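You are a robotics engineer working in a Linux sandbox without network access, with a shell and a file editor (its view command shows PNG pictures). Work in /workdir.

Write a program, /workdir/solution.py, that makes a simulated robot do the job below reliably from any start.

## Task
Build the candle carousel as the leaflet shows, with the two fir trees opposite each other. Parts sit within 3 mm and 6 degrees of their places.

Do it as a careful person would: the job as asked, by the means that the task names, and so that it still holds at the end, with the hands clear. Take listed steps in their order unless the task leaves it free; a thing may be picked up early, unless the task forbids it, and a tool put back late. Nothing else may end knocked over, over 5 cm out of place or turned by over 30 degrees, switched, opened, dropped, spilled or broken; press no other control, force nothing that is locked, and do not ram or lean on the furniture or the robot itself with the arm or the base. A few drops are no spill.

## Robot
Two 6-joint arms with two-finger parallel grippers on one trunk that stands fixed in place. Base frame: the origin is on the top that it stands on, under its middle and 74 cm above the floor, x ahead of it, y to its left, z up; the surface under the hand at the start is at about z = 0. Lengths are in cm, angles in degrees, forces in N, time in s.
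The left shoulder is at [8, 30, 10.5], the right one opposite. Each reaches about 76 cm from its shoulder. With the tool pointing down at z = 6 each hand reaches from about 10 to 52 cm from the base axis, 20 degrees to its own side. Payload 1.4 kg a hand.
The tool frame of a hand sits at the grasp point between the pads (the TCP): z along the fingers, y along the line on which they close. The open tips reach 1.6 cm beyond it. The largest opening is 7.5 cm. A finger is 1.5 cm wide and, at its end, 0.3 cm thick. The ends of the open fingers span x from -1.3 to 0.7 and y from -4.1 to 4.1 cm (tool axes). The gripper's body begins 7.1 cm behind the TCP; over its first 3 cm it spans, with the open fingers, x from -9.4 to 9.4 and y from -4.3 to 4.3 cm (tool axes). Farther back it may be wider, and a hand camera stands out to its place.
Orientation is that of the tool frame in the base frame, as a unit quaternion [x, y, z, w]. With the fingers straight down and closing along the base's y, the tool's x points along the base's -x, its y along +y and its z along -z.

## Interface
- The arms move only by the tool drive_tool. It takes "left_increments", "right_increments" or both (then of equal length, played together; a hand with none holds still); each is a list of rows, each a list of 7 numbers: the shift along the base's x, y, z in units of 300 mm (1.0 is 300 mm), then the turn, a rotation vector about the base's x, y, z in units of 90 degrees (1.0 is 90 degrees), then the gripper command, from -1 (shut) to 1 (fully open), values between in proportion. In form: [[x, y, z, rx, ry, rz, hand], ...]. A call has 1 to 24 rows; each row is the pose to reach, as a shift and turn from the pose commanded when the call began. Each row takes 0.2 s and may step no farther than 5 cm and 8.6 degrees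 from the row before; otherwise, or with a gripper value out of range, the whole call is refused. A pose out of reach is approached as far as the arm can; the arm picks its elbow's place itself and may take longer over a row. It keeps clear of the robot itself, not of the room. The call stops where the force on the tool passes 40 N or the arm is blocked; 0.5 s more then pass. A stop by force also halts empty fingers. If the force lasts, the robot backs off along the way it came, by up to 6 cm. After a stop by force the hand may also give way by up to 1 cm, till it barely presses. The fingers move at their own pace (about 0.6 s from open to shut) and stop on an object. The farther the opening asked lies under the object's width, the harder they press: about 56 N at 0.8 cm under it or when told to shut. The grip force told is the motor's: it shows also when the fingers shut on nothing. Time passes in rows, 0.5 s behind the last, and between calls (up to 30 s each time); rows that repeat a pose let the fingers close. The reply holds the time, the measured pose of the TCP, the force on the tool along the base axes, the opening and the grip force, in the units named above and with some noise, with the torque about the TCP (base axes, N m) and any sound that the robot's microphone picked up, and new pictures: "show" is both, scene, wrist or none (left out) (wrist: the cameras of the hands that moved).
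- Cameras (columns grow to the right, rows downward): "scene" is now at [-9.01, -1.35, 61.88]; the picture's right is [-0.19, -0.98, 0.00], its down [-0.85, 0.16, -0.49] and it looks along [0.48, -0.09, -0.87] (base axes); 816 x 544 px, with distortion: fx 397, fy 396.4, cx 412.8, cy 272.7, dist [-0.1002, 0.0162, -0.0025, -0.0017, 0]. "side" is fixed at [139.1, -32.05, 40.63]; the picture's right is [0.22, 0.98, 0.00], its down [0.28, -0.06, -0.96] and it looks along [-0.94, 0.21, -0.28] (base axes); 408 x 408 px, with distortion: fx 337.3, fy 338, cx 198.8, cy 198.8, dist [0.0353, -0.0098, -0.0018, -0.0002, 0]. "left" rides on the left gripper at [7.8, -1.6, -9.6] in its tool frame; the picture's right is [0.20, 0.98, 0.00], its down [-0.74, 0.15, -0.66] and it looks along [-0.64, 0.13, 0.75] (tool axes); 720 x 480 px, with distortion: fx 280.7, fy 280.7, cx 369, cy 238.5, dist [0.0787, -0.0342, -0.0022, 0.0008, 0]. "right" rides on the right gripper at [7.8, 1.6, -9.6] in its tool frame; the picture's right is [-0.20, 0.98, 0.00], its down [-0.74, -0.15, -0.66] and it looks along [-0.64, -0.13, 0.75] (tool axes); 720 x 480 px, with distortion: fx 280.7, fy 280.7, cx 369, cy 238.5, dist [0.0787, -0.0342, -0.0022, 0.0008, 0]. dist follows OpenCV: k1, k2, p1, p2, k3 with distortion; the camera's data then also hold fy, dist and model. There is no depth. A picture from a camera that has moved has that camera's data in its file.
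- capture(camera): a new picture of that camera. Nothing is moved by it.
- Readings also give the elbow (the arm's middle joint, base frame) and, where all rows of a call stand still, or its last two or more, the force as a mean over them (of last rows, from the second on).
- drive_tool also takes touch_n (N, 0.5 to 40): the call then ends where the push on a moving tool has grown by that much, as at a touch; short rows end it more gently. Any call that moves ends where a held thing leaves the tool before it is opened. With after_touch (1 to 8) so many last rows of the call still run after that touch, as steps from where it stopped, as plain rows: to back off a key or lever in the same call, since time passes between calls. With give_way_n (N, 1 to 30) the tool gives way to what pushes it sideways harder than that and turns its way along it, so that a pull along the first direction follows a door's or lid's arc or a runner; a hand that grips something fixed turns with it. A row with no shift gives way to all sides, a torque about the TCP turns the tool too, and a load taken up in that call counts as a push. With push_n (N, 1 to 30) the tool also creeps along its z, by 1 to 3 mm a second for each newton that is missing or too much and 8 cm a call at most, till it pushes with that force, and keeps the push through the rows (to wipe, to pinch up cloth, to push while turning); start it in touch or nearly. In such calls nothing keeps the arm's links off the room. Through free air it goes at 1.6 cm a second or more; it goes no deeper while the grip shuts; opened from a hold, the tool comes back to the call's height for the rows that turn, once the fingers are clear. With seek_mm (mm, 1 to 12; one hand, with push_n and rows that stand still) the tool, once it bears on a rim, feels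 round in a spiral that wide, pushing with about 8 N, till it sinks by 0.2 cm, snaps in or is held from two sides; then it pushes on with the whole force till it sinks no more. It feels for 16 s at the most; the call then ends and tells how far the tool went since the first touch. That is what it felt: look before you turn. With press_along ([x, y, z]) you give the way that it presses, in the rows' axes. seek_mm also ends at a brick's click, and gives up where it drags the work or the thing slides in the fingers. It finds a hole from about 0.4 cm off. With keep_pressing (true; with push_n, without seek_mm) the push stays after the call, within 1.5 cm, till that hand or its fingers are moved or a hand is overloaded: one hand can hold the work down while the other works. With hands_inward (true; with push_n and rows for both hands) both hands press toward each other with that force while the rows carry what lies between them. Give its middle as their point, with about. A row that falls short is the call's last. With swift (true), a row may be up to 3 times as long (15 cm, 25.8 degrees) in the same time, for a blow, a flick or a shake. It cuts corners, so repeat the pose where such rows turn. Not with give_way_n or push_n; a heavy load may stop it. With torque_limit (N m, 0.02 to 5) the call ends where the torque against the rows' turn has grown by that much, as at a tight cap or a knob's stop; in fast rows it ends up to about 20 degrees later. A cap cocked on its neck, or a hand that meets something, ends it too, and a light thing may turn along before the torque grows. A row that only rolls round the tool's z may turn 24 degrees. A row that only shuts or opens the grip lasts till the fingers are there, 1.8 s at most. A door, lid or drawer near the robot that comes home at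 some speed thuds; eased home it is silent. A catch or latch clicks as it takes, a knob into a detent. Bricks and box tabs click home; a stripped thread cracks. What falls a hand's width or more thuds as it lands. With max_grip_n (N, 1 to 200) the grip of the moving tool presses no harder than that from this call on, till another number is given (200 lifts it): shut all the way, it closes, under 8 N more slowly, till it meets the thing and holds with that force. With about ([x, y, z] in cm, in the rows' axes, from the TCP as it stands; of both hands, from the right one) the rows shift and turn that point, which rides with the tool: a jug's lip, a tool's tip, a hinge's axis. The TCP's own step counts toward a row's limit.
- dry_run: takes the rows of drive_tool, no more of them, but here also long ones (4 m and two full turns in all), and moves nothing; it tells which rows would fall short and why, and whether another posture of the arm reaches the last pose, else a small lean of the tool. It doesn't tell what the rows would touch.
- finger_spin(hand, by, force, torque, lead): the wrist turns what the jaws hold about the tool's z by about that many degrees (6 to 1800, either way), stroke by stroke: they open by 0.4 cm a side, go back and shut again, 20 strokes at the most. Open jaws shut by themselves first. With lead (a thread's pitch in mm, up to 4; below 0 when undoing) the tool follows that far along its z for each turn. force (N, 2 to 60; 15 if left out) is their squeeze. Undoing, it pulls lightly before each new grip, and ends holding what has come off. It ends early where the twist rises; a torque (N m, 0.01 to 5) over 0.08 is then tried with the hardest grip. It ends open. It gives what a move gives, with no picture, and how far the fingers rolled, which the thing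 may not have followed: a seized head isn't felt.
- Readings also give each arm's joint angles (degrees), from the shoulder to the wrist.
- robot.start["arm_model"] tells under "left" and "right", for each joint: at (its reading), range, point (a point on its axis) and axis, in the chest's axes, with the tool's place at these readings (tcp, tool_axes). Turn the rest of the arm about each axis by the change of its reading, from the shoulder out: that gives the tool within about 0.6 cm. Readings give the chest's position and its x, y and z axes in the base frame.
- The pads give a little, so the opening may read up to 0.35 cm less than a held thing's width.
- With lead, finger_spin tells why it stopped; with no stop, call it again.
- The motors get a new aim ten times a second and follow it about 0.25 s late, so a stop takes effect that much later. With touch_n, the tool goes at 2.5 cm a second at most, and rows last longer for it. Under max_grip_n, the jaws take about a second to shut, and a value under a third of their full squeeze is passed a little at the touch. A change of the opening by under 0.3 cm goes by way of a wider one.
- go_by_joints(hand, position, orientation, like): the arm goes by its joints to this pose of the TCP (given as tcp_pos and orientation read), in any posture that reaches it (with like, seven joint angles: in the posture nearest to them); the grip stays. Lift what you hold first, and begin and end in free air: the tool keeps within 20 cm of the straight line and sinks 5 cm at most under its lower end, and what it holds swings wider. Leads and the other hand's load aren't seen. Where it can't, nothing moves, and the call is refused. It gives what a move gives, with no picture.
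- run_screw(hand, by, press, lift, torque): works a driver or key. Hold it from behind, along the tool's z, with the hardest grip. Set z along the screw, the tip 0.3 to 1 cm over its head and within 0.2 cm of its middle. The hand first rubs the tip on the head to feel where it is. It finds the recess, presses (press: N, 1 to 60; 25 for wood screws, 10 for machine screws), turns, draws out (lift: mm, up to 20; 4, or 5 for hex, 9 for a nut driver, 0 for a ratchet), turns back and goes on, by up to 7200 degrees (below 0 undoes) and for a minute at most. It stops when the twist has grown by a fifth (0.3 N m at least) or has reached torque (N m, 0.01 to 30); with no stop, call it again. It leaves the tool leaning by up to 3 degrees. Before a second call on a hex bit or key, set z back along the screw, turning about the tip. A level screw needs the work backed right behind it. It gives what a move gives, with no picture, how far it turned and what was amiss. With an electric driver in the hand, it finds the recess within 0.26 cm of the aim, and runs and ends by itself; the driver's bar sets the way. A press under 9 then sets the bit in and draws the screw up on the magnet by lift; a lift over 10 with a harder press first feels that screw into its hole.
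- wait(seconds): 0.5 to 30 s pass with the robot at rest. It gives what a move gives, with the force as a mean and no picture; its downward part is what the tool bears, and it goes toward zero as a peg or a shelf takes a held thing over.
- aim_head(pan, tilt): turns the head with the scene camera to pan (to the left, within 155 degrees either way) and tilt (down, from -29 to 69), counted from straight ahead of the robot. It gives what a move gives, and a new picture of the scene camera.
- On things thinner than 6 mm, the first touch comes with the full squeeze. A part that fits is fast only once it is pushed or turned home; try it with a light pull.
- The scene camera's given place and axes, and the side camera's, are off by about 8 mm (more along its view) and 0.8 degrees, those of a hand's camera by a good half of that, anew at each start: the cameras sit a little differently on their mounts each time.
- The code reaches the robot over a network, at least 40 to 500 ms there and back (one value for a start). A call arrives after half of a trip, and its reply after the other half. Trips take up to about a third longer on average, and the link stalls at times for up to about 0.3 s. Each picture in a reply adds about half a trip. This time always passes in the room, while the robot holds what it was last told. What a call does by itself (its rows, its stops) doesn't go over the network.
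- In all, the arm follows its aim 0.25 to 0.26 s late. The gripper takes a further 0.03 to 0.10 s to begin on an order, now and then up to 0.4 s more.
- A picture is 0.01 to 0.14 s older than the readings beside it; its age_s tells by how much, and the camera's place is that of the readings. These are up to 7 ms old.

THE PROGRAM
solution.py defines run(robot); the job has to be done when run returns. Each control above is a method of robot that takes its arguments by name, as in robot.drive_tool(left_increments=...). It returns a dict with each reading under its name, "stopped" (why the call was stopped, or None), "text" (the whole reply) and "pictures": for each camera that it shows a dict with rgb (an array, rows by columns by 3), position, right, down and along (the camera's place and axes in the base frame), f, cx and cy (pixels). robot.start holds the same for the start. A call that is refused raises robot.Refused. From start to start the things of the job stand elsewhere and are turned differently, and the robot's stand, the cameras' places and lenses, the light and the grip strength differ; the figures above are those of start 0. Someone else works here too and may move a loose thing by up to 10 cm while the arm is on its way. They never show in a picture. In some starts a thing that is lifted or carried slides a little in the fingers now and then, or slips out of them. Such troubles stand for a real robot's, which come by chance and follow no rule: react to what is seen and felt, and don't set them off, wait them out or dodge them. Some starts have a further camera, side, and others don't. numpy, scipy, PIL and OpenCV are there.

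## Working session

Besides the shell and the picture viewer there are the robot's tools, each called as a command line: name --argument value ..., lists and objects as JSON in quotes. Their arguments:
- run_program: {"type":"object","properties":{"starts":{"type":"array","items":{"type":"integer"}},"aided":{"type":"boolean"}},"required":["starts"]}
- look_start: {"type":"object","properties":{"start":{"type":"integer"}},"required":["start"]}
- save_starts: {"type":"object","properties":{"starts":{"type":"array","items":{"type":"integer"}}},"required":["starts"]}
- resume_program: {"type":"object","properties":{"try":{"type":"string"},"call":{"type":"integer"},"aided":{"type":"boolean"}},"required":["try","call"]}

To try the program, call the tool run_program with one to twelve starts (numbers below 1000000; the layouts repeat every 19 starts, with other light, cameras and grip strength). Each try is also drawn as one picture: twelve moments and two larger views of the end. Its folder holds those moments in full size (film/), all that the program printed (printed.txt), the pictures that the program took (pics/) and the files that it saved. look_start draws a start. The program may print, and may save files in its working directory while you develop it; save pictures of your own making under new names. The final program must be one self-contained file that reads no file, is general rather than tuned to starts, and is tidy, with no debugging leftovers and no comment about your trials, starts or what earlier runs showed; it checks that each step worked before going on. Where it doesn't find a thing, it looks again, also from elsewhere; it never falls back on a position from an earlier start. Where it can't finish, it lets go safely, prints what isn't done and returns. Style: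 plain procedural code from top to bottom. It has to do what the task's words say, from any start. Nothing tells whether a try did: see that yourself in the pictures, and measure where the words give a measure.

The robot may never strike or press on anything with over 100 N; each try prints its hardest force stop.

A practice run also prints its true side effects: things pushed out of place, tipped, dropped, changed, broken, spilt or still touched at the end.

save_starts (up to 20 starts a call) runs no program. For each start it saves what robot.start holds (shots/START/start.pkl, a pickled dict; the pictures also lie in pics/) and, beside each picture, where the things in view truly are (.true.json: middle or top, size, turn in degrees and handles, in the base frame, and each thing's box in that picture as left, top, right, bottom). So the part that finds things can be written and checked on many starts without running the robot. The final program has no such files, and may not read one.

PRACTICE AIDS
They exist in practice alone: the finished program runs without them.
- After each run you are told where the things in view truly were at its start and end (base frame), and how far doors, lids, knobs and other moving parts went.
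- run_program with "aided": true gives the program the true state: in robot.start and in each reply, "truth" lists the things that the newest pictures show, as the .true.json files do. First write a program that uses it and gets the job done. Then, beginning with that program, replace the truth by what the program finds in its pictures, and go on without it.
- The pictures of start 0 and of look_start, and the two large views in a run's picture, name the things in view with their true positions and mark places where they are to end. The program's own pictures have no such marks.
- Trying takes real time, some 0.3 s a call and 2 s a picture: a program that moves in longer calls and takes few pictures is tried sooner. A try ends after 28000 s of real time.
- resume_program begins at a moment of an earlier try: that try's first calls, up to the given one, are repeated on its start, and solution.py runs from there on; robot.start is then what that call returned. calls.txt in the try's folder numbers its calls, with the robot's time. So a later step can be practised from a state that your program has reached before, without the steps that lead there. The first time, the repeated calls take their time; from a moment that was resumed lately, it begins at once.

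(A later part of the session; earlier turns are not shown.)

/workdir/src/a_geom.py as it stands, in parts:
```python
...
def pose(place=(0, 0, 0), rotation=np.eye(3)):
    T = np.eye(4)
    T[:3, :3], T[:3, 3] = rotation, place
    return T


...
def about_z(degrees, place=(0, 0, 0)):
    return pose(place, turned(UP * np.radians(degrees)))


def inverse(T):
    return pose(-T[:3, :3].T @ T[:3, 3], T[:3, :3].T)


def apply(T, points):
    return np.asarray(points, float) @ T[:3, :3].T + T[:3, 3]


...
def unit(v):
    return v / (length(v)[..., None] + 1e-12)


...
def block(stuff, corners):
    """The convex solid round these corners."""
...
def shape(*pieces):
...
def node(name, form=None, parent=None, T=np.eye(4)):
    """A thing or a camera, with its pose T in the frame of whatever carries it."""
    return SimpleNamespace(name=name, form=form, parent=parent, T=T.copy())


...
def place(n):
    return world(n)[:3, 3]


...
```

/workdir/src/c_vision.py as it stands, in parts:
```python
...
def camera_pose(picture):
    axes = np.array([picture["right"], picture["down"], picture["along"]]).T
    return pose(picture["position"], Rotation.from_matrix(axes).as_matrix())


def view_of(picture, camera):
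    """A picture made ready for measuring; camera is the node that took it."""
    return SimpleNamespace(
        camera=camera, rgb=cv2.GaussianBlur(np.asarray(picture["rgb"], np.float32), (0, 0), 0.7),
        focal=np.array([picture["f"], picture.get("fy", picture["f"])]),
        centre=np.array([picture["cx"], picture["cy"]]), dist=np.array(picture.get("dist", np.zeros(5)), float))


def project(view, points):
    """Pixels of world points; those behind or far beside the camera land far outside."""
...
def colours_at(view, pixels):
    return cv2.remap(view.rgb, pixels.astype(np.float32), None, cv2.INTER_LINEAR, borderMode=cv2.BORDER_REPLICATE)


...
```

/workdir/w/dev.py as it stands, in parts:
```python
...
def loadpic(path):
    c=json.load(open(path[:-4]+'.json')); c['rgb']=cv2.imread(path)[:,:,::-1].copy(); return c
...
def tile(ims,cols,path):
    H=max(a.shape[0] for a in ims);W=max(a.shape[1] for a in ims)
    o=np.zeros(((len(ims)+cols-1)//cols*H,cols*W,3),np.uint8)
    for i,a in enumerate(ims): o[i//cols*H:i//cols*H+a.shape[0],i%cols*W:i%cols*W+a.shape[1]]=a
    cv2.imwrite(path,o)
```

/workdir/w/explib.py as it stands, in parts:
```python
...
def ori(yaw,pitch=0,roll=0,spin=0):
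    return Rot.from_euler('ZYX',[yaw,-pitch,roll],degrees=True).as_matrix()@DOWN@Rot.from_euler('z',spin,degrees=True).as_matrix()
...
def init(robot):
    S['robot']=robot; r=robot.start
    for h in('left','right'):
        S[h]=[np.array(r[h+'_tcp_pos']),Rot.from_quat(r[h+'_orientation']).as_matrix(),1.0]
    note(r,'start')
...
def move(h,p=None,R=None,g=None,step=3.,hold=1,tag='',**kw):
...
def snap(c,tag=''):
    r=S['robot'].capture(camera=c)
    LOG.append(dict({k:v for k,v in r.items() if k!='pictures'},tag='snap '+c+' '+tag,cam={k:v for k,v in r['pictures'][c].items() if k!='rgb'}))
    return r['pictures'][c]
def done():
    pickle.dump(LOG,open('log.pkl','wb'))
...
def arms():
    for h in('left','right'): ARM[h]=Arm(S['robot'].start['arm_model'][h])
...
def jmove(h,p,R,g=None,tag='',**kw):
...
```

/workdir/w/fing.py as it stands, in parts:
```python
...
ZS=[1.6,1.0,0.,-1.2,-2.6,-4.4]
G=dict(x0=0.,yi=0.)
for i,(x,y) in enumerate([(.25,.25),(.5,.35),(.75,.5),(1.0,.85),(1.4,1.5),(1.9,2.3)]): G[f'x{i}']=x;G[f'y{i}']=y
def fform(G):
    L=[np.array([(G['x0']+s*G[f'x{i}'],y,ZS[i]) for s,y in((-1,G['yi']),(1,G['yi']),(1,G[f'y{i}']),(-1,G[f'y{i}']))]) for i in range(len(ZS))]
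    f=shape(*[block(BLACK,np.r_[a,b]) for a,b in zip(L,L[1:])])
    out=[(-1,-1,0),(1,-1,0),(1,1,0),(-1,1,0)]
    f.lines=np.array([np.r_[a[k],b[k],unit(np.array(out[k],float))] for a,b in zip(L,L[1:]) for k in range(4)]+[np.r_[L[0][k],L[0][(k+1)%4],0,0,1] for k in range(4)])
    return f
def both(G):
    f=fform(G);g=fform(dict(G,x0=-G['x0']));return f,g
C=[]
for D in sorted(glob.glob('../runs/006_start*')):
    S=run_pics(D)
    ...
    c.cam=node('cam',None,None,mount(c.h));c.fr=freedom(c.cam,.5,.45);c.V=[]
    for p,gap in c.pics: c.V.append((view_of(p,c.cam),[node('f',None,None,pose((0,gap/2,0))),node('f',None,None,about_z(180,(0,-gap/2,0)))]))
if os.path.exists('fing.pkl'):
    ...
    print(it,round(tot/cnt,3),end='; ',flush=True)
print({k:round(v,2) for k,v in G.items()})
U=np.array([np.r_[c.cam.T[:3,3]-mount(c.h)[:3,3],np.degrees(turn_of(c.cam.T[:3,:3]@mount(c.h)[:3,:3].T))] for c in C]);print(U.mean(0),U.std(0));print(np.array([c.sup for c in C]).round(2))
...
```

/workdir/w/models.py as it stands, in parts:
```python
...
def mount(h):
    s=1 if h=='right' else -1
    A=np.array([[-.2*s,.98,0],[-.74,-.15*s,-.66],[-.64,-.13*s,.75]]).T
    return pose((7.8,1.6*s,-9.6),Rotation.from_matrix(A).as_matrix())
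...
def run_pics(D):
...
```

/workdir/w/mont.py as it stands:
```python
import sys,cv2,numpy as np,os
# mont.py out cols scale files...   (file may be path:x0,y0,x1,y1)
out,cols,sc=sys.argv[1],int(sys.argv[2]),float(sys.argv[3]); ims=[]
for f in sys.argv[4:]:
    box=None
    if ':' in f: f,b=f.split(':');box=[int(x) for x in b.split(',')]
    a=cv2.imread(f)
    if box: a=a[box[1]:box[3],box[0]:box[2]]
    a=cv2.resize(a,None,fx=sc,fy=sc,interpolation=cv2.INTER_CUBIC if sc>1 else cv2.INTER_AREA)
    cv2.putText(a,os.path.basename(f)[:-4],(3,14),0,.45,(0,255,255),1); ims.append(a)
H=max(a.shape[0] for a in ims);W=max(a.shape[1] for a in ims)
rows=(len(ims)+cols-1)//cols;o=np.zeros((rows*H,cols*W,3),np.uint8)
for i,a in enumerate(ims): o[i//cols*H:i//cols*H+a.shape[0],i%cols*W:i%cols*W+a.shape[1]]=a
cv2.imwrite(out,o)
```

View /workdir/w/a.png

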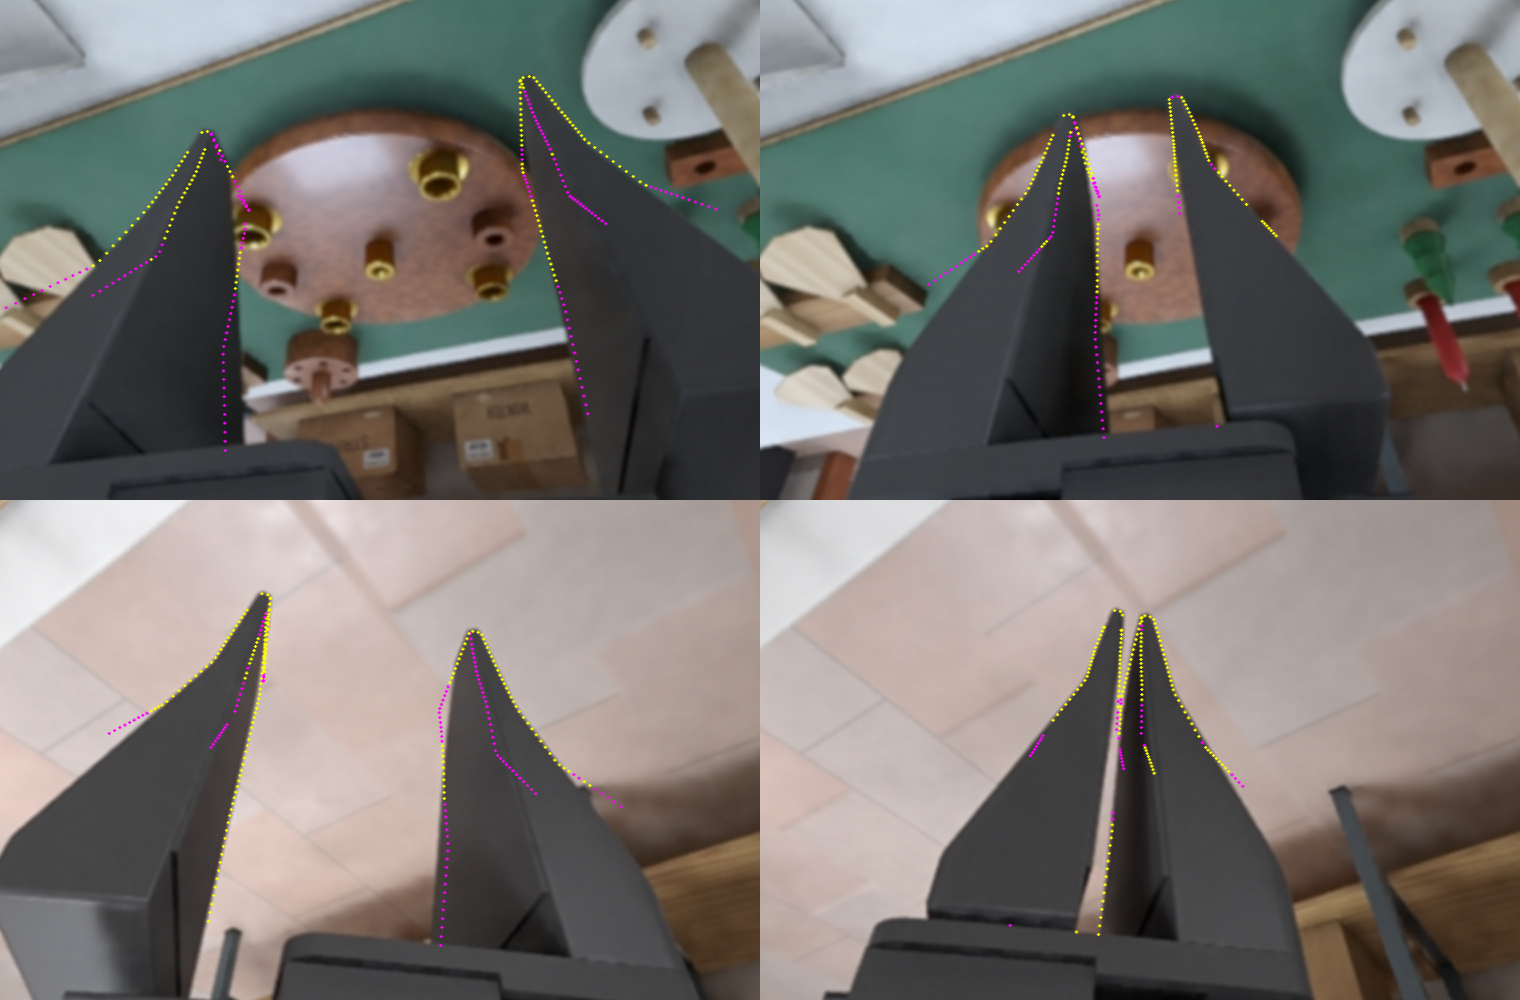

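```bash
cd /workdir/w && export OMP_NUM_THREADS=1 && sed -i "s/G=dict(x0=0.,yi=0.)/G=dict(xc=0.,yi=0.)/; s/(G\['x0'\]+s/(G['xc']+s/; s/dict(G,x0=-G\['x0'\])/dict(G,xc=-G['xc'])/; s/{k:round(v,2)/{k:round(float(v),2)/" fing.py
rm -f fing.pkl; time python3 fing.py "[(12,6,36),(12,5,0),(12,4,16),(10,3,0),(8,3,12),(6,2,0),(6,1.5,0),(6,1.2,8),(4,1,0),(4,1,0),(4,1,0),(4,1,0)]"
```

```text
0 0.551; 1 0.592; 2 0.583; 3 0.582; 4 0.564; 5 0.538; 6 0.496; 7 0.426; 8 0.402; 9 0.401; 10 0.4; 11 0.4; {'xc': -1.15, 'yi': 0.04, 'x0': 1.7, 'y0': 0.31, 'x1': 0.16, 'y1': 1.26, 'x2': 1.35, 'y2': 0.79, 'x3': 1.8, 'y3': 0.73, 'x4': 1.78, 'y4': 1.33, 'x5': 3.11, 'y5': 1.18}
[ 0.016 -0.024  0.151 -0.039 -0.174 -0.05 ] [0.341 0.283 0.369 0.465 0.243 0.244]
[0.42 0.42 0.35 0.41 0.43 0.42 0.45 0.44 0.36 0.39 0.41 0.41 0.42 0.36 0.35 0.4  0.38 0.4  0.39 0.4  0.35 0.4  0.43 0.4  0.43 0.39 0.38 0.4  0.39 0.37 0.39 0.4  0.39
 0.41 0.38 0.4  0.38 0.38 0.36 0.36 0.41 0.42 0.37 0.37]
real	0m19.907s
user	0m19.006s
sys	0m0.828s
```

View /workdir/w/a.png

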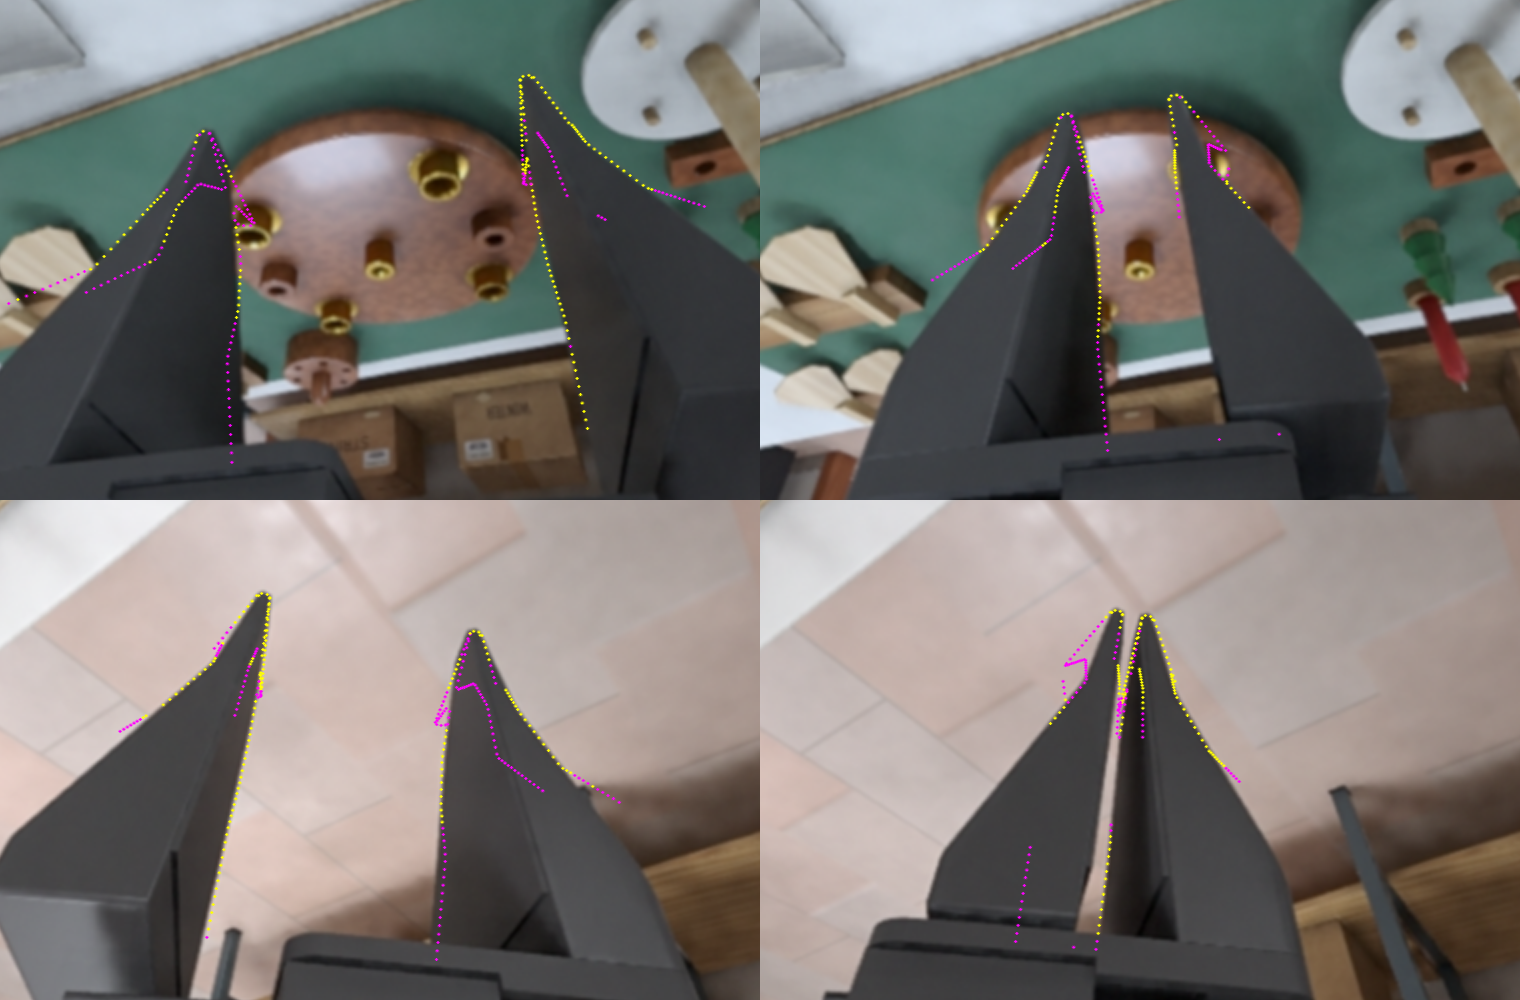

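```bash
cd /workdir/w && export OMP_NUM_THREADS=1 && cat > t11.py <<'E'
exec(open('dev.py').read())
import matplotlib; matplotlib.use('Agg'); import matplotlib.pyplot as plt
fig,ax=plt.subplots(2,3,figsize=(15,9));ax=ax.ravel()
for a,D in zip(ax,sorted(glob.glob('../runs/006_start*'))):
    S=[s for s in run_pics(D) if s.h=='left'];cam=node('c',None,None,mount('left'));c=place(cam)
    phi=np.radians(np.arange(28,62,.25));u=np.arange(-.9,.9,.002)
    rays=np.stack(np.broadcast_arrays(-np.sin(phi)[:,None],u[None],np.cos(phi)[:,None]),-1)
    R=[]
    for s in S:
        v=view_of(loadpic(s.file),cam);g=colours_at(v,project(v,c+rays)).mean(2);rows=[]
        for row in g:
            d=row<105;e=np.flatnonzero(d[1:]!=d[:-1]);e=u[e]+.002*(105-row[e])/(row[e+1]-row[e])
            rows.append(e if len(e)==4 else [np.nan]*4)
        R.append(rows)
    R=np.array(R);gaps=np.array([s.gap for s in S])
    for k,sg in enumerate((-1,-1,1,1)):
        out=[]
        for i,p in enumerate(phi):
            m=np.isfinite(R[:,i,k])
            if m.sum()>=2 and np.ptp(gaps[m])>2.4:
                sl,of=np.polyfit(sg*gaps[m]/2,R[m,i,k],1);rho=1/sl
                out.append((c[0]-rho*np.sin(p),c[2]+rho*np.cos(p),c[1]+of*rho))
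        out=np.array(out)
        if len(out): a.plot(out[:,1],out[:,0],'.',c='rgbm'[k],ms=3);a.plot(out[:,1],out[:,2],'x',c='rgbm'[k],ms=3)
    a.set_xlim(-6,3);a.set_ylim(-4,4);a.grid()
plt.tight_layout();plt.savefig('a.png',dpi=90)
E
python3 t11.py
```

```text
Traceback (most recent call last):
  File "/workdir/w/t11.py", line 2, in <module>
    import matplotlib; matplotlib.use('Agg'); import matplotlib.pyplot as plt
    ^^^^^^^^^^^^^^^^^
ModuleNotFoundError: No module named 'matplotlib'
```

View /workdir/w/a.png

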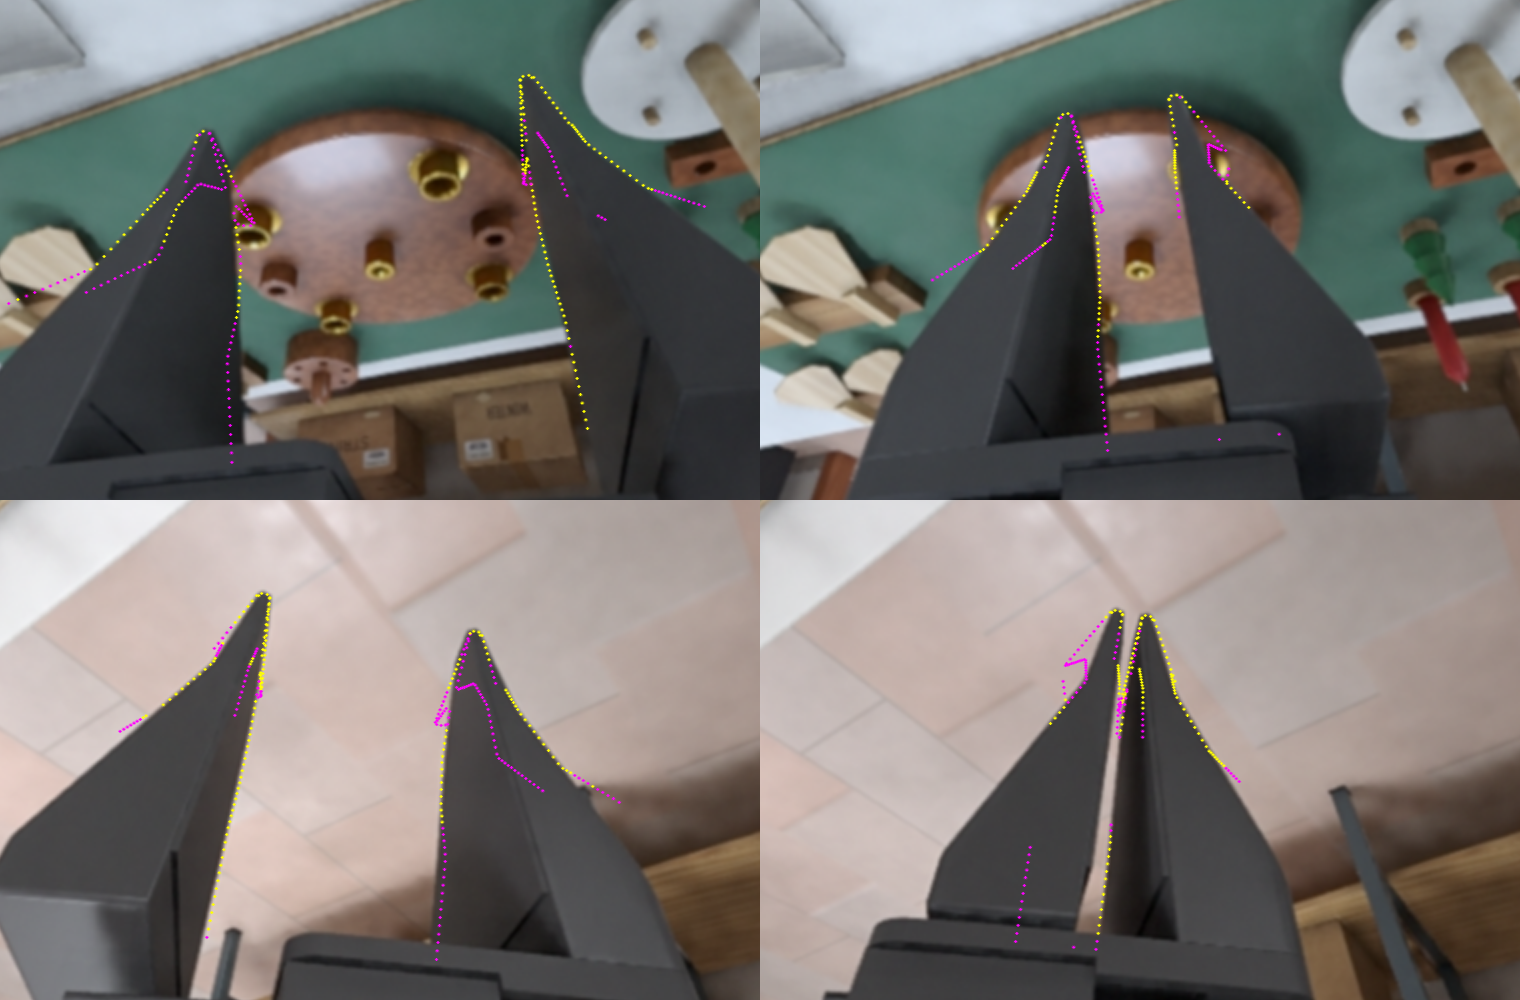

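```bash
cd /workdir/w && export OMP_NUM_THREADS=1 && cat > t11.py <<'E'
exec(open('dev.py').read())
for D in sorted(glob.glob('../runs/006_start*'))[1:4]:
    S=[s for s in run_pics(D) if s.h=='left'];cam=node('c',None,None,mount('left'));c=place(cam);print(D,[s.gap for s in S])
    phi=np.radians(np.arange(30,62,2.));u=np.arange(-.9,1.1,.002)
    rays=np.stack(np.broadcast_arrays(-np.sin(phi)[:,None],u[None],np.cos(phi)[:,None]),-1)
    R=[]
    for s in S:
        v=view_of(loadpic(s.file),cam);g=colours_at(v,project(v,c+rays)).mean(2);rows=[]
        for row in g:
            d=row<105;e=np.flatnonzero(d[1:]!=d[:-1]);e=u[e]+.002*(105-row[e])/(row[e+1]-row[e])
            rows.append(e if len(e)==4 else [np.nan]*4)
        R.append(rows)
    R=np.array(R);gaps=np.array([s.gap for s in S])
    for i,p in enumerate(phi):
        out=[]
        for k,sg in enumerate((-1,-1,1,1)):
            m=np.isfinite(R[:,i,k])
            if k==1: m&=gaps>4
            if m.sum()>=2:
                sl,of=np.polyfit(sg*gaps[m]/2,R[m,i,k],1);rho=1/sl
                out+=[c[0]-rho*np.sin(p),c[1]+of*rho,c[2]+rho*np.cos(p)]
        if out: print(round(np.degrees(p)),' | '.join(' '.join(f'{x:5.2f}' for x in out[j:j+3]) for j in range(0,len(out),3)))
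E
python3 t11.py
```

```text
../runs/006_start1 [7.52, 4.91, 2.31, 0.41]
46 13631.22 13858.47 -13165.58 |  0.93 -1.09 -2.97 | 17.24 -3.28 -18.72 | -1.74  0.13 -0.39
48 19657.49 19884.68 -17702.26 |  0.92 -1.28 -3.40 | 12.83 -4.03 -14.13 | 29.93 -16.08 -29.52
50 -5146.66 -5183.01 4315.51 |  0.90 -1.47 -3.81 | 13.26 -3.84 -14.18 | -101.37 46.08 82.01
52 -2806.30 -2816.64 2189.01 |  0.91 -1.63 -4.22 | 18.03 -3.22 -17.59 | -5.27  1.00  0.61
54 -3821.11 -3818.58 2772.26 |  0.91 -1.79 -4.60 | 18.28 -3.20 -17.21 | -15.93  4.12  7.64
56 4831.61 4780.43 -3263.30 |  0.92 -1.94 -4.96 | 18.52 -3.18 -16.83 | -103.04 26.95 65.16
58 -9977.96 -9818.59 6230.20 |  0.94 -2.08 -5.31 | 18.86 -3.16 -16.51 | -565.19 110.94 348.44
60 -1233.44 -1218.19 707.03 | 18.91 -3.14 -16.01 | -293.99 30.16 164.64
../runs/006_start2 [7.52, 4.89, 2.29, 0.4]
54 120.13 120.29 -91.21 |  0.04 -2.30 -3.96 | 19.48 -2.84 -18.08 | -3.89 -0.08 -1.10
56 -556.28 -557.41 370.88 |  0.12 -2.44 -4.42 | 18.83 -2.96 -17.04 | -4.22 -0.08 -1.49
58 58124.23 56832.45 -36324.77 | 19.13 -2.97 -16.68 | -7.97  0.53  0.26
../runs/006_start3 [7.47, 4.92, 2.31, 0.41]
```

```bash
cd /workdir/w && export OMP_NUM_THREADS=1 && python3 - <<'E'
s=open('t11.py').read()
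s=s.replace("for row in g:","for row,p in zip(g,phi):").replace("rows.append(e if len(e)==4 else [np.nan]*4)","""mid=-c[1]/np.interp(np.degrees(p),[35,55],[13,9.5]);lo,hi=e[e<mid+.01],e[e>=mid+.01]
            rows.append(np.r_[lo[-2:],hi[:2]] if len(lo)>1 and len(hi)>1 and s.gap>2 else [np.nan]*4)""").replace("np.arange(30,62,2.)","np.arange(33,58,1.5)").replace("[1:4]","[2:4]")
open('t11.py','w').write(s)
E
python3 t11.py
```

```text
../runs/006_start2 [7.52, 4.89, 2.29, 0.4]
34  0.09 -0.52  1.62 | -0.23 -0.25  2.08 | -0.17 -0.14  2.00 |  0.05  0.13  1.67
36  0.07 -0.63  1.04 | -0.79 -0.27  2.22 | -0.61 -0.15  1.98 |  0.04  0.25  1.08
38  0.08 -0.73  0.47 | -1.21 -0.27  2.14 | -1.08 -0.15  1.97 |  0.03  0.35  0.53
39  0.07 -0.83 -0.05 | -1.43 -0.25  1.80 | -1.35 -0.16  1.70 |  0.03  0.44 -0.01
40  0.07 -0.92 -0.56 | -1.78 -0.27  1.62 | -1.60 -0.16  1.41 |  0.02  0.53 -0.49
42  0.09 -1.04 -1.04 | -1.93 -0.26  1.21 | -1.86 -0.17  1.12 |  0.04  0.64 -0.99
44  0.07 -1.23 -1.46 | -2.15 -0.25  0.88 | -2.12 -0.16  0.85 |  0.04  0.82 -1.42
45  0.10 -1.40 -1.90 | -2.48 -0.27  0.68 | -2.40 -0.16  0.60 |  0.07  0.98 -1.87
46  0.09 -1.56 -2.28 | -2.73 -0.28  0.39 | -2.64 -0.14  0.31 |  0.04  1.16 -2.24
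48  0.10 -1.72 -2.66 | -2.77 -0.17 -0.08 | -0.01  1.35 -2.56
../runs/006_start3 [7.47, 4.92, 2.31, 0.41]
33  0.59 -0.66  1.51 |  0.49 -0.41  1.65 |  0.56 -0.40  1.55 |  0.58 -0.11  1.53
34  0.59 -0.78  0.89 |  0.06 -0.41  1.67 |  0.09 -0.40  1.61 |  0.57  0.01  0.92
36  0.57 -0.88  0.35 | -0.39 -0.41  1.67 | -0.34 -0.40  1.60 |  0.55  0.12  0.37
38  0.59 -0.97 -0.20 | -0.69 -0.41  1.46 | -0.65 -0.41  1.42 |  0.55  0.21 -0.15
39  0.57 -1.07 -0.67 | -0.87 -0.39  1.11 | -0.91 -0.40  1.15 |  0.52  0.31 -0.61
40  0.59 -1.17 -1.16 | -1.13 -0.40  0.86 | -1.15 -0.40  0.87 |  0.55  0.40 -1.12
42  0.61 -1.34 -1.61 | -1.34 -0.39  0.56 | -1.38 -0.41  0.60 |  0.58  0.57 -1.58
44  0.58 -1.52 -2.00 | -1.61 -0.39  0.32 | -1.61 -0.41  0.31 |  0.58  0.74 -1.99
45  0.60 -1.68 -2.40 | -1.90 -0.42  0.10 | -1.85 -0.41  0.05 |  0.63  0.87 -2.43
46  0.60 -1.83 -2.77 | -2.15 -0.43 -0.16 | -2.11 -0.39 -0.20 |  0.61  1.04 -2.78
48  0.60 -1.98 -3.12 | -2.32 -0.44 -0.48 | -2.34 -0.38 -0.47 |  0.73  1.11 -3.23
50  0.40 -2.18 -3.28 | -2.55 -0.37 -0.76 |  0.41  1.45 -3.29
```

```bash
cd /workdir && cat > w/e5.py <<'E'
def run(robot):
    init(robot); arms()
    jmove('right',[40,-18,20],ori(30,35)); jmove('right',[34,-3.5,20],ori(72,66))
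    jmove('left',[40,22,13],ori(-15,0)); snap('right')
    move('left',g=-.6,hold=5); snap('right')
    jmove('left',[42,22,13],ori(-15,0,0,90)); snap('right')
    move('left',g=1,hold=5); snap('right')
    jmove('left',[42,26,13],ori(-15,0,0,-90)); snap('right')
    jmove('left',[42,14,22],ori(-75,70)); snap('right');snap('left')
    done()
E
cat w/explib.py w/e5.py > solution.py
```

```text
(no output)
```

run_program --starts '[1]' --aided true

```text
start 1: the program ran to its end; ended at 28 s after 17 calls; force stops 0; side effects: none; picture: runs/007_start1/film.png
truly, at the start (base frame, cm): carousel base middle [41.0, -9.9, 2.8], turned 135.0 degrees; carousel turntable middle [23.3, -2.8, 9.3], turned 135.0 degrees; wooden fir tree middle [35.4, 7.1, 3.5], turned 135.0 degrees; wooden snowman middle [27.6, 14.8, 3.4], turned 135.0 degrees; wooden fir tree middle [31.5, 11.0, 3.5], turned 135.0 degrees; wooden toadstool middle [23.7, 18.7, 2.8], turned 135.0 degrees; red candle middle [40.7, 12.4, 4.2], turned 135.0 degrees; red candle middle [36.8, 16.3, 4.2], turned 135.0 degrees; red candle middle [32.9, 20.2, 4.2], turned 135.0 degrees; red candle middle [29.0, 24.0, 4.2], turned 135.0 degrees; carousel pillar middle [15.6, 2.8, 7.9], turned 135.0 degrees; carousel pillar middle [11.3, 7.1, 7.9], turned 135.0 degrees; carousel crossbar middle [24.4, 8.8, 1.3], turned 135.0 degrees; carousel hub middle [59.0, -7.4, 3.2], turned 135.0 degrees; carousel vane middle [72.5, -25.8, 2.5], turned -135.0 degrees; carousel vane middle [67.5, -20.9, 2.5], turned -135.0 degrees
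truly, at the end (base frame, cm): carousel base middle [41.0, -9.9, 2.8], turned 135.0 degrees; carousel turntable middle [23.3, -2.8, 9.3], turned 135.0 degrees; wooden fir tree middle [35.4, 7.1, 3.5], turned 135.0 degrees; wooden snowman middle [27.6, 14.8, 3.4], turned 135.0 degrees; wooden fir tree middle [31.5, 11.0, 3.5], turned 135.0 degrees; wooden toadstool middle [23.7, 18.7, 2.8], turned 135.0 degrees; red candle middle [40.7, 12.4, 4.2], turned 135.0 degrees; red candle middle [36.8, 16.3, 4.2], turned 135.0 degrees; red candle middle [32.9, 20.2, 4.2], turned 135.0 degrees; red candle middle [29.0, 24.0, 4.2], turned 135.0 degrees; carousel pillar middle [15.6, 2.8, 7.9], turned 135.0 degrees; carousel pillar middle [11.3, 7.1, 7.9], turned 135.0 degrees; carousel crossbar middle [24.4, 8.8, 1.3], turned 135.0 degrees; carousel hub middle [59.0, -7.4, 3.2], turned 135.0 degrees; carousel vane middle [72.5, -25.8, 2.5], turned -135.0 degrees; carousel vane middle [67.5, -20.9, 2.5], turned -135.0 degrees
 left t 8.6 cmd [40. 22. 13.] err [-0.15 -0.04  0.  ] [-0.1  0.   0.2] F [0.0, -0.3, 0.1] q [13.5, 27.4, 0.0, 69.3, 83.2, 89.9, -1.4] None
 left t 14.7 cmd [42. 22. 13.] err [ 0.08 -0.06 -0.08] [-0.1  0.1  0. ] F [0.3, 0.2, -0.4] q [19.3, 22.2, 0.0, 77.0, 80.9, 89.9, -85.5] None
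```

```bash
cd /workdir && python3 - <<'E'
import cv2,numpy as np,glob
fs=sorted(glob.glob('runs/007_start1/pics/0*.png'))[4:];print(fs)
ims=[cv2.resize((255*(cv2.imread(f)[:400,150:600][::-1,::-1]/255)**.55).astype(np.uint8),None,fx=1.1,fy=1.1,interpolation=cv2.INTER_CUBIC) for f in fs if 'right' in f or 'left' in f][-7:-1]
cv2.imwrite('w/a.png',np.vstack([np.hstack(ims[:3]),np.hstack(ims[3:6])]))
E
```

```text
['runs/007_start1/pics/005_right.png', 'runs/007_start1/pics/007_right.png', 'runs/007_start1/pics/010_right.png', 'runs/007_start1/pics/012_right.png', 'runs/007_start1/pics/016_right.png', 'runs/007_start1/pics/020_right.png', 'runs/007_start1/pics/021_left.png']
```

View /workdir/w/a.png

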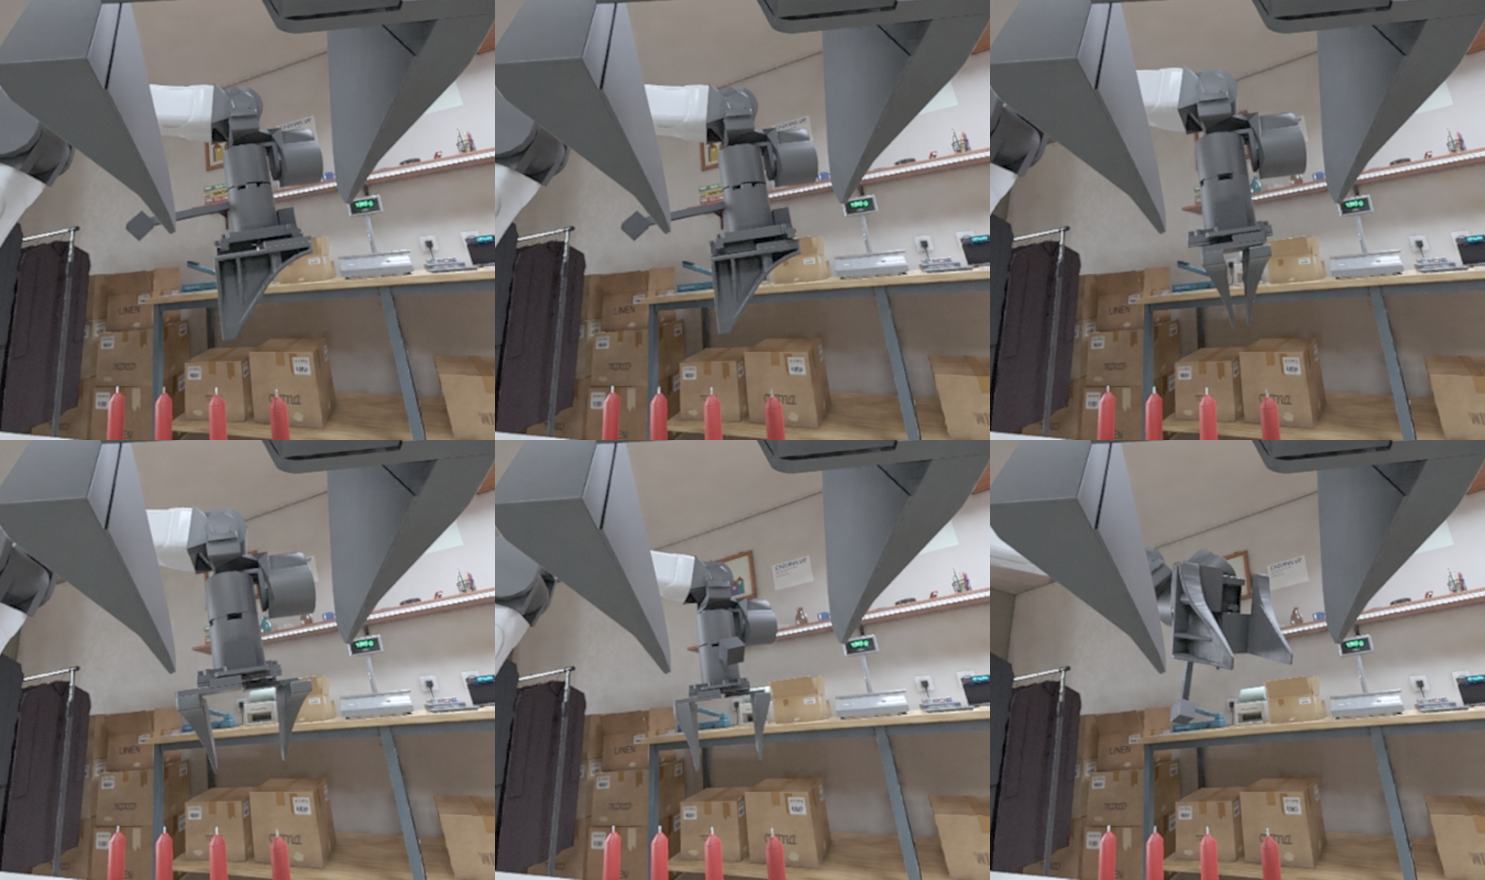

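```bash
cd /workdir/w && cat > t12.py <<'E'
exec(open('dev.py').read())
S=run_pics('../runs/007_start1');ims=[]
for k,ax,off in((1,0,0),(3,1,-4.4)):
    s=S[k];pic=loadpic(s.file);v=view_of(pic,node('c',None,None,camera_pose(pic)))
    T=pose(s.st['left_tcp_pos'],Rotation.from_quat(s.st['left_orientation']).as_matrix())
    sc=24;a,z=np.meshgrid(np.arange(-16,16,1/sc),np.arange(-30,5,1/sc));p=np.zeros(a.shape+(3,));p[...,ax]=a;p[...,2]=z
    if ax: p[...,0]=off
    px=project(v,apply(T,p)).astype(np.float32);im=cv2.remap(pic['rgb'],px,None,cv2.INTER_CUBIC)[:,:,::-1];im=(255*(im/255)**.5).astype(np.uint8)
    for g in range(-16,16,2): cv2.line(im,((g+16)*sc,0),((g+16)*sc,2000),(0,200,255) if g==0 else (255,150,0),1);cv2.putText(im,str(g),((g+16)*sc,12),0,.4,(0,0,255))
    for g in range(-30,5,2): cv2.line(im,(0,(g+30)*sc),(2000,(g+30)*sc),(0,200,255) if g==0 else (255,150,0),1);cv2.putText(im,str(g),(0,(g+30)*sc),0,.4,(0,0,255))
    ims.append(im);print(apply(inverse(T),place(v.camera)))
tile(ims,2,'a.png')
E
python3 t12.py
```

```text
[  1.385 -38.13   -3.705]
[-38.69   -3.47   -3.794]
```

View /workdir/w/a.png

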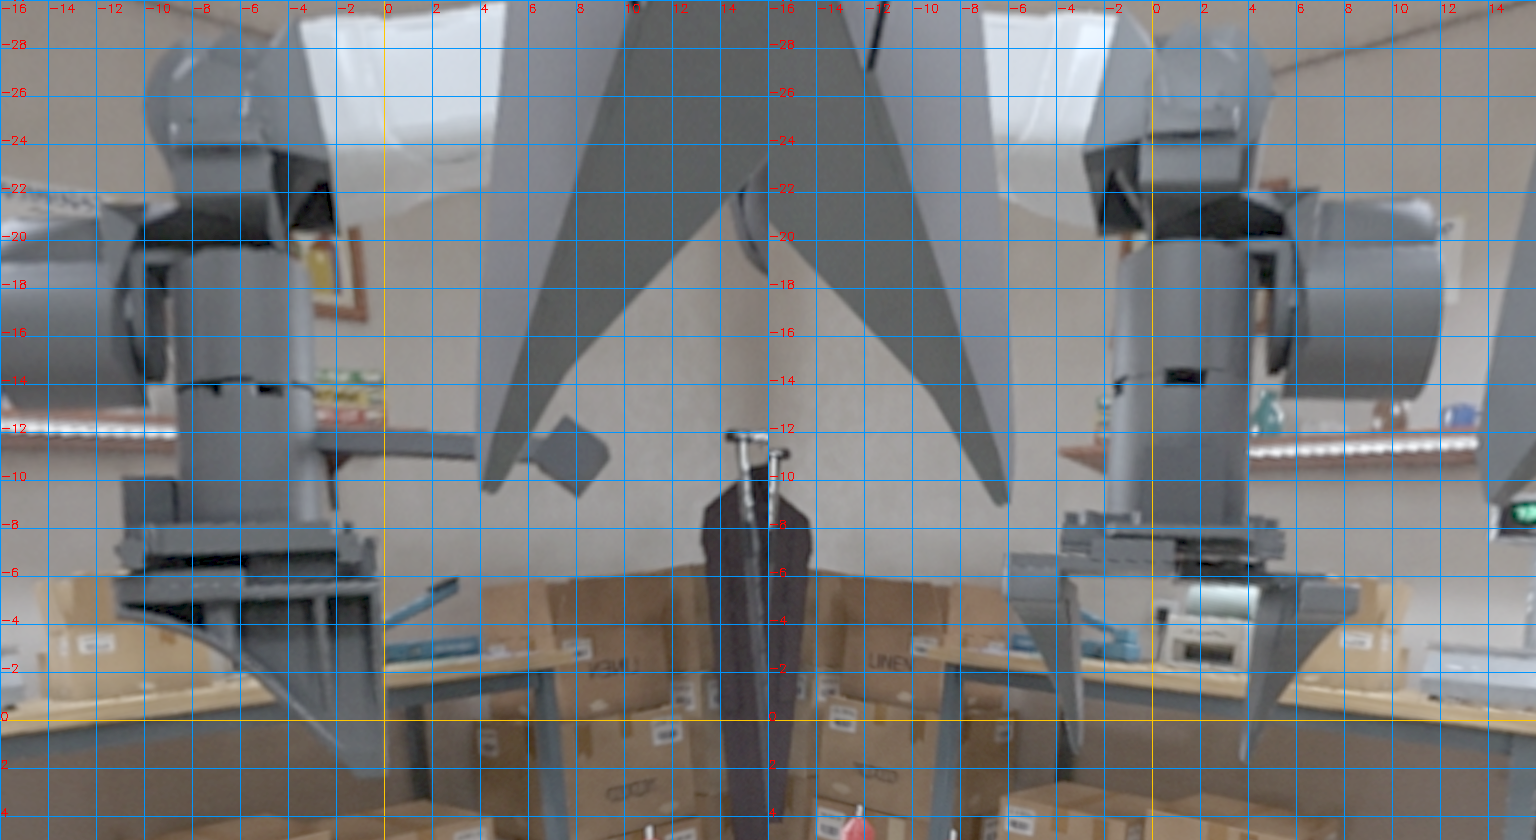

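```bash
cd /workdir/w && export OMP_NUM_THREADS=1 && python3 - <<'E'
s=open('fing.py').read()
a=s.index("ZS=");b=s.index("C=[]")
s=s[:a]+'''ZS=[1.6,-1.2,-3.6]
G=dict(xn=.4,y0=.27,y1=.79,y2=1.8,x0=-.7,x1=-3.1,x2=-6.)
def fform(G,sg):
    L=[np.array([(x,sg*y,ZS[i]) for x,y in((G[f'x{i}'],0),(G['xn'],0),(G['xn'],G[f'y{i}']),(G[f'x{i}'],G[f'y{i}']))]) for i in range(len(ZS))]
    f=shape(*[block(BLACK,np.r_[a,b]) for a,b in zip(L,L[1:])])
    out=[(-1,-sg,0),(1,-sg,0),(1,sg,0),(-1,sg,0)]
    f.lines=np.array([np.r_[a[k],b[k],unit(np.array(out[k],float))] for a,b in zip(L,L[1:]) for k in range(4)]+[np.r_[L[0][k],L[0][(k+1)%4],0,0,1] for k in range(4)])
    return f
def both(G): return fform(G,1),fform(G,-1)
'''+s[b:].replace("about_z(180,(0,-gap/2,0))","pose((0,-gap/2,0))")
open('fing.py','w').write(s)
E
rm -f fing.pkl; time python3 fing.py "[(12,4,36),(10,3,12),(8,3,0),(6,2,0),(6,1.5,0),(6,1.2,8),(4,1,0),(4,1,0),(4,1,0),(4,1,0)]"
```

```text
0 0.681; 1 0.691; 2 0.691; 3 0.673; 4 0.652; 5 0.629; 6 0.616; 7 0.616; 8 0.616; 9 0.616; {'xn': 0.59, 'y0': 0.25, 'y1': 0.76, 'y2': 1.76, 'x0': -0.63, 'x1': -2.76, 'x2': -4.33}
[-0.038 -0.029  0.05  -0.05   0.244 -0.071] [0.349 0.305 0.373 0.215 0.195 0.507]
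[0.65 0.61 0.56 0.59 0.62 0.58 0.63 0.59 0.61 0.58 0.63 0.61 0.63 0.63 0.62 0.64 0.63 0.63 0.63 0.63 0.63 0.64 0.65 0.65 0.64 0.64 0.61 0.64 0.61 0.64 0.62 0.65 0.62
 0.66 0.63 0.62 0.63 0.64 0.62 0.64 0.6  0.61 0.61 0.63]
real	0m10.350s
user	0m9.493s
sys	0m0.799s
```

View /workdir/w/a.png

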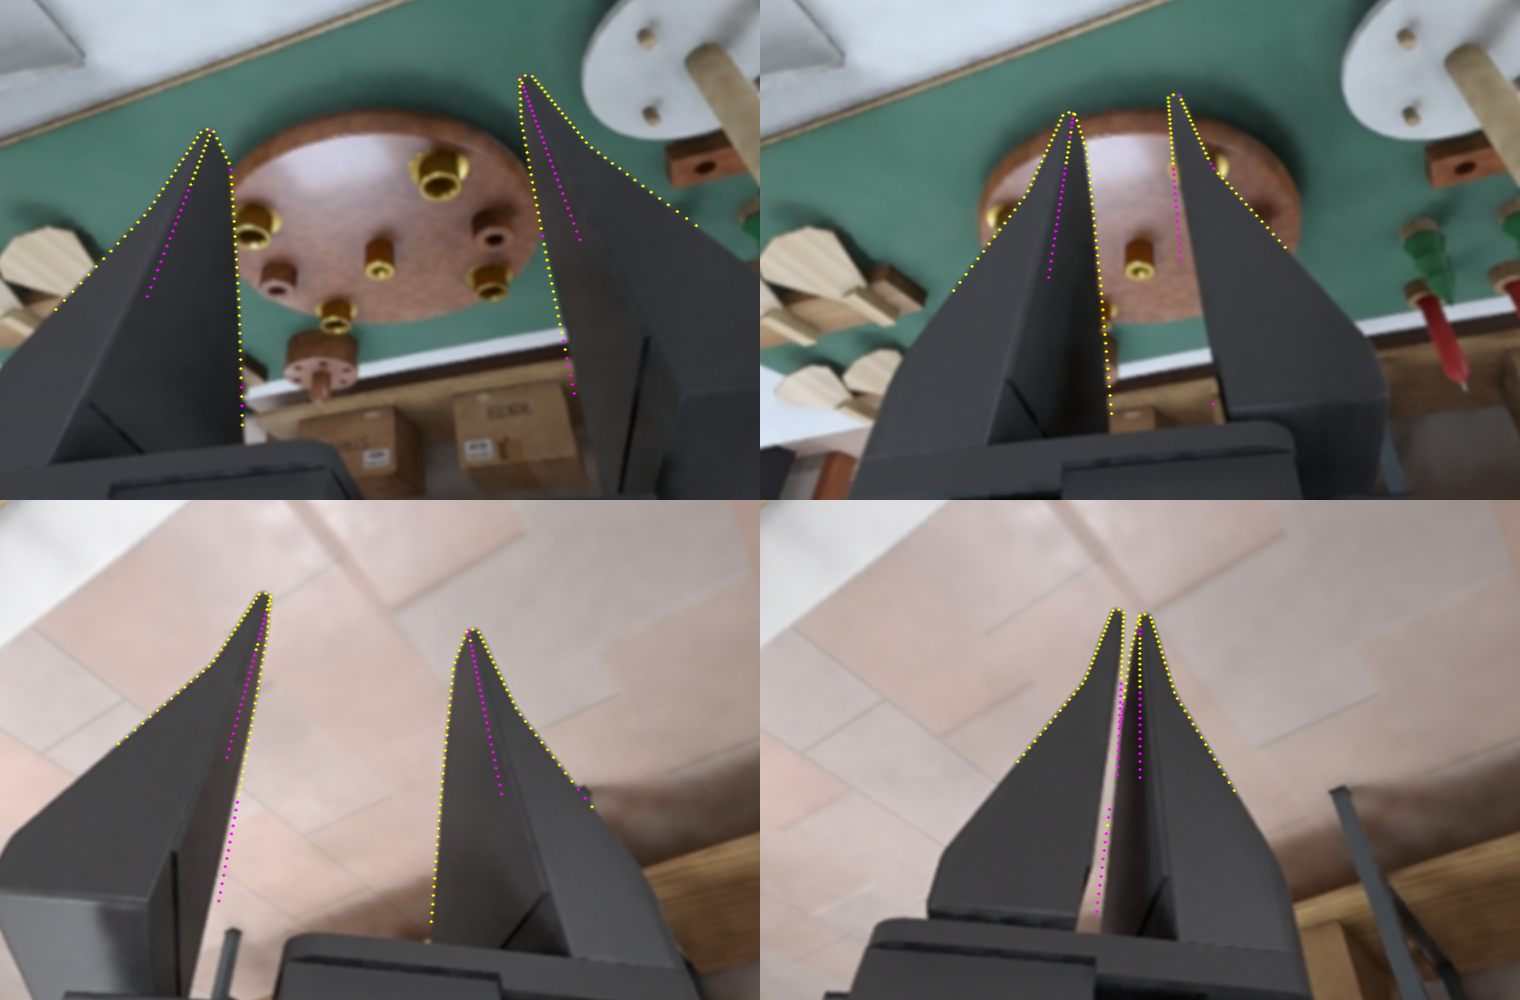

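```bash
cd /workdir
ls runs/005_start7/film | head -20; python3 w/mont.py w/a.png 2 2.4 runs/006_start1/pics/000_scene.png:440,20,750,290 shots/3/pics/000_scene.png:470,20,780,290 shots/3/pics/000_side.png:0,100,310,270 runs/005_start7/pics/081_scene.png:470,80,780,250
```

```text
00_0s.png
01_6s.png
02_12s.png
03_24s.png
04_29s.png
05_35s.png
06_40s.png
07_47s.png
08_53s.png
09_66s.png
10_66s.png
11_66s.png
```

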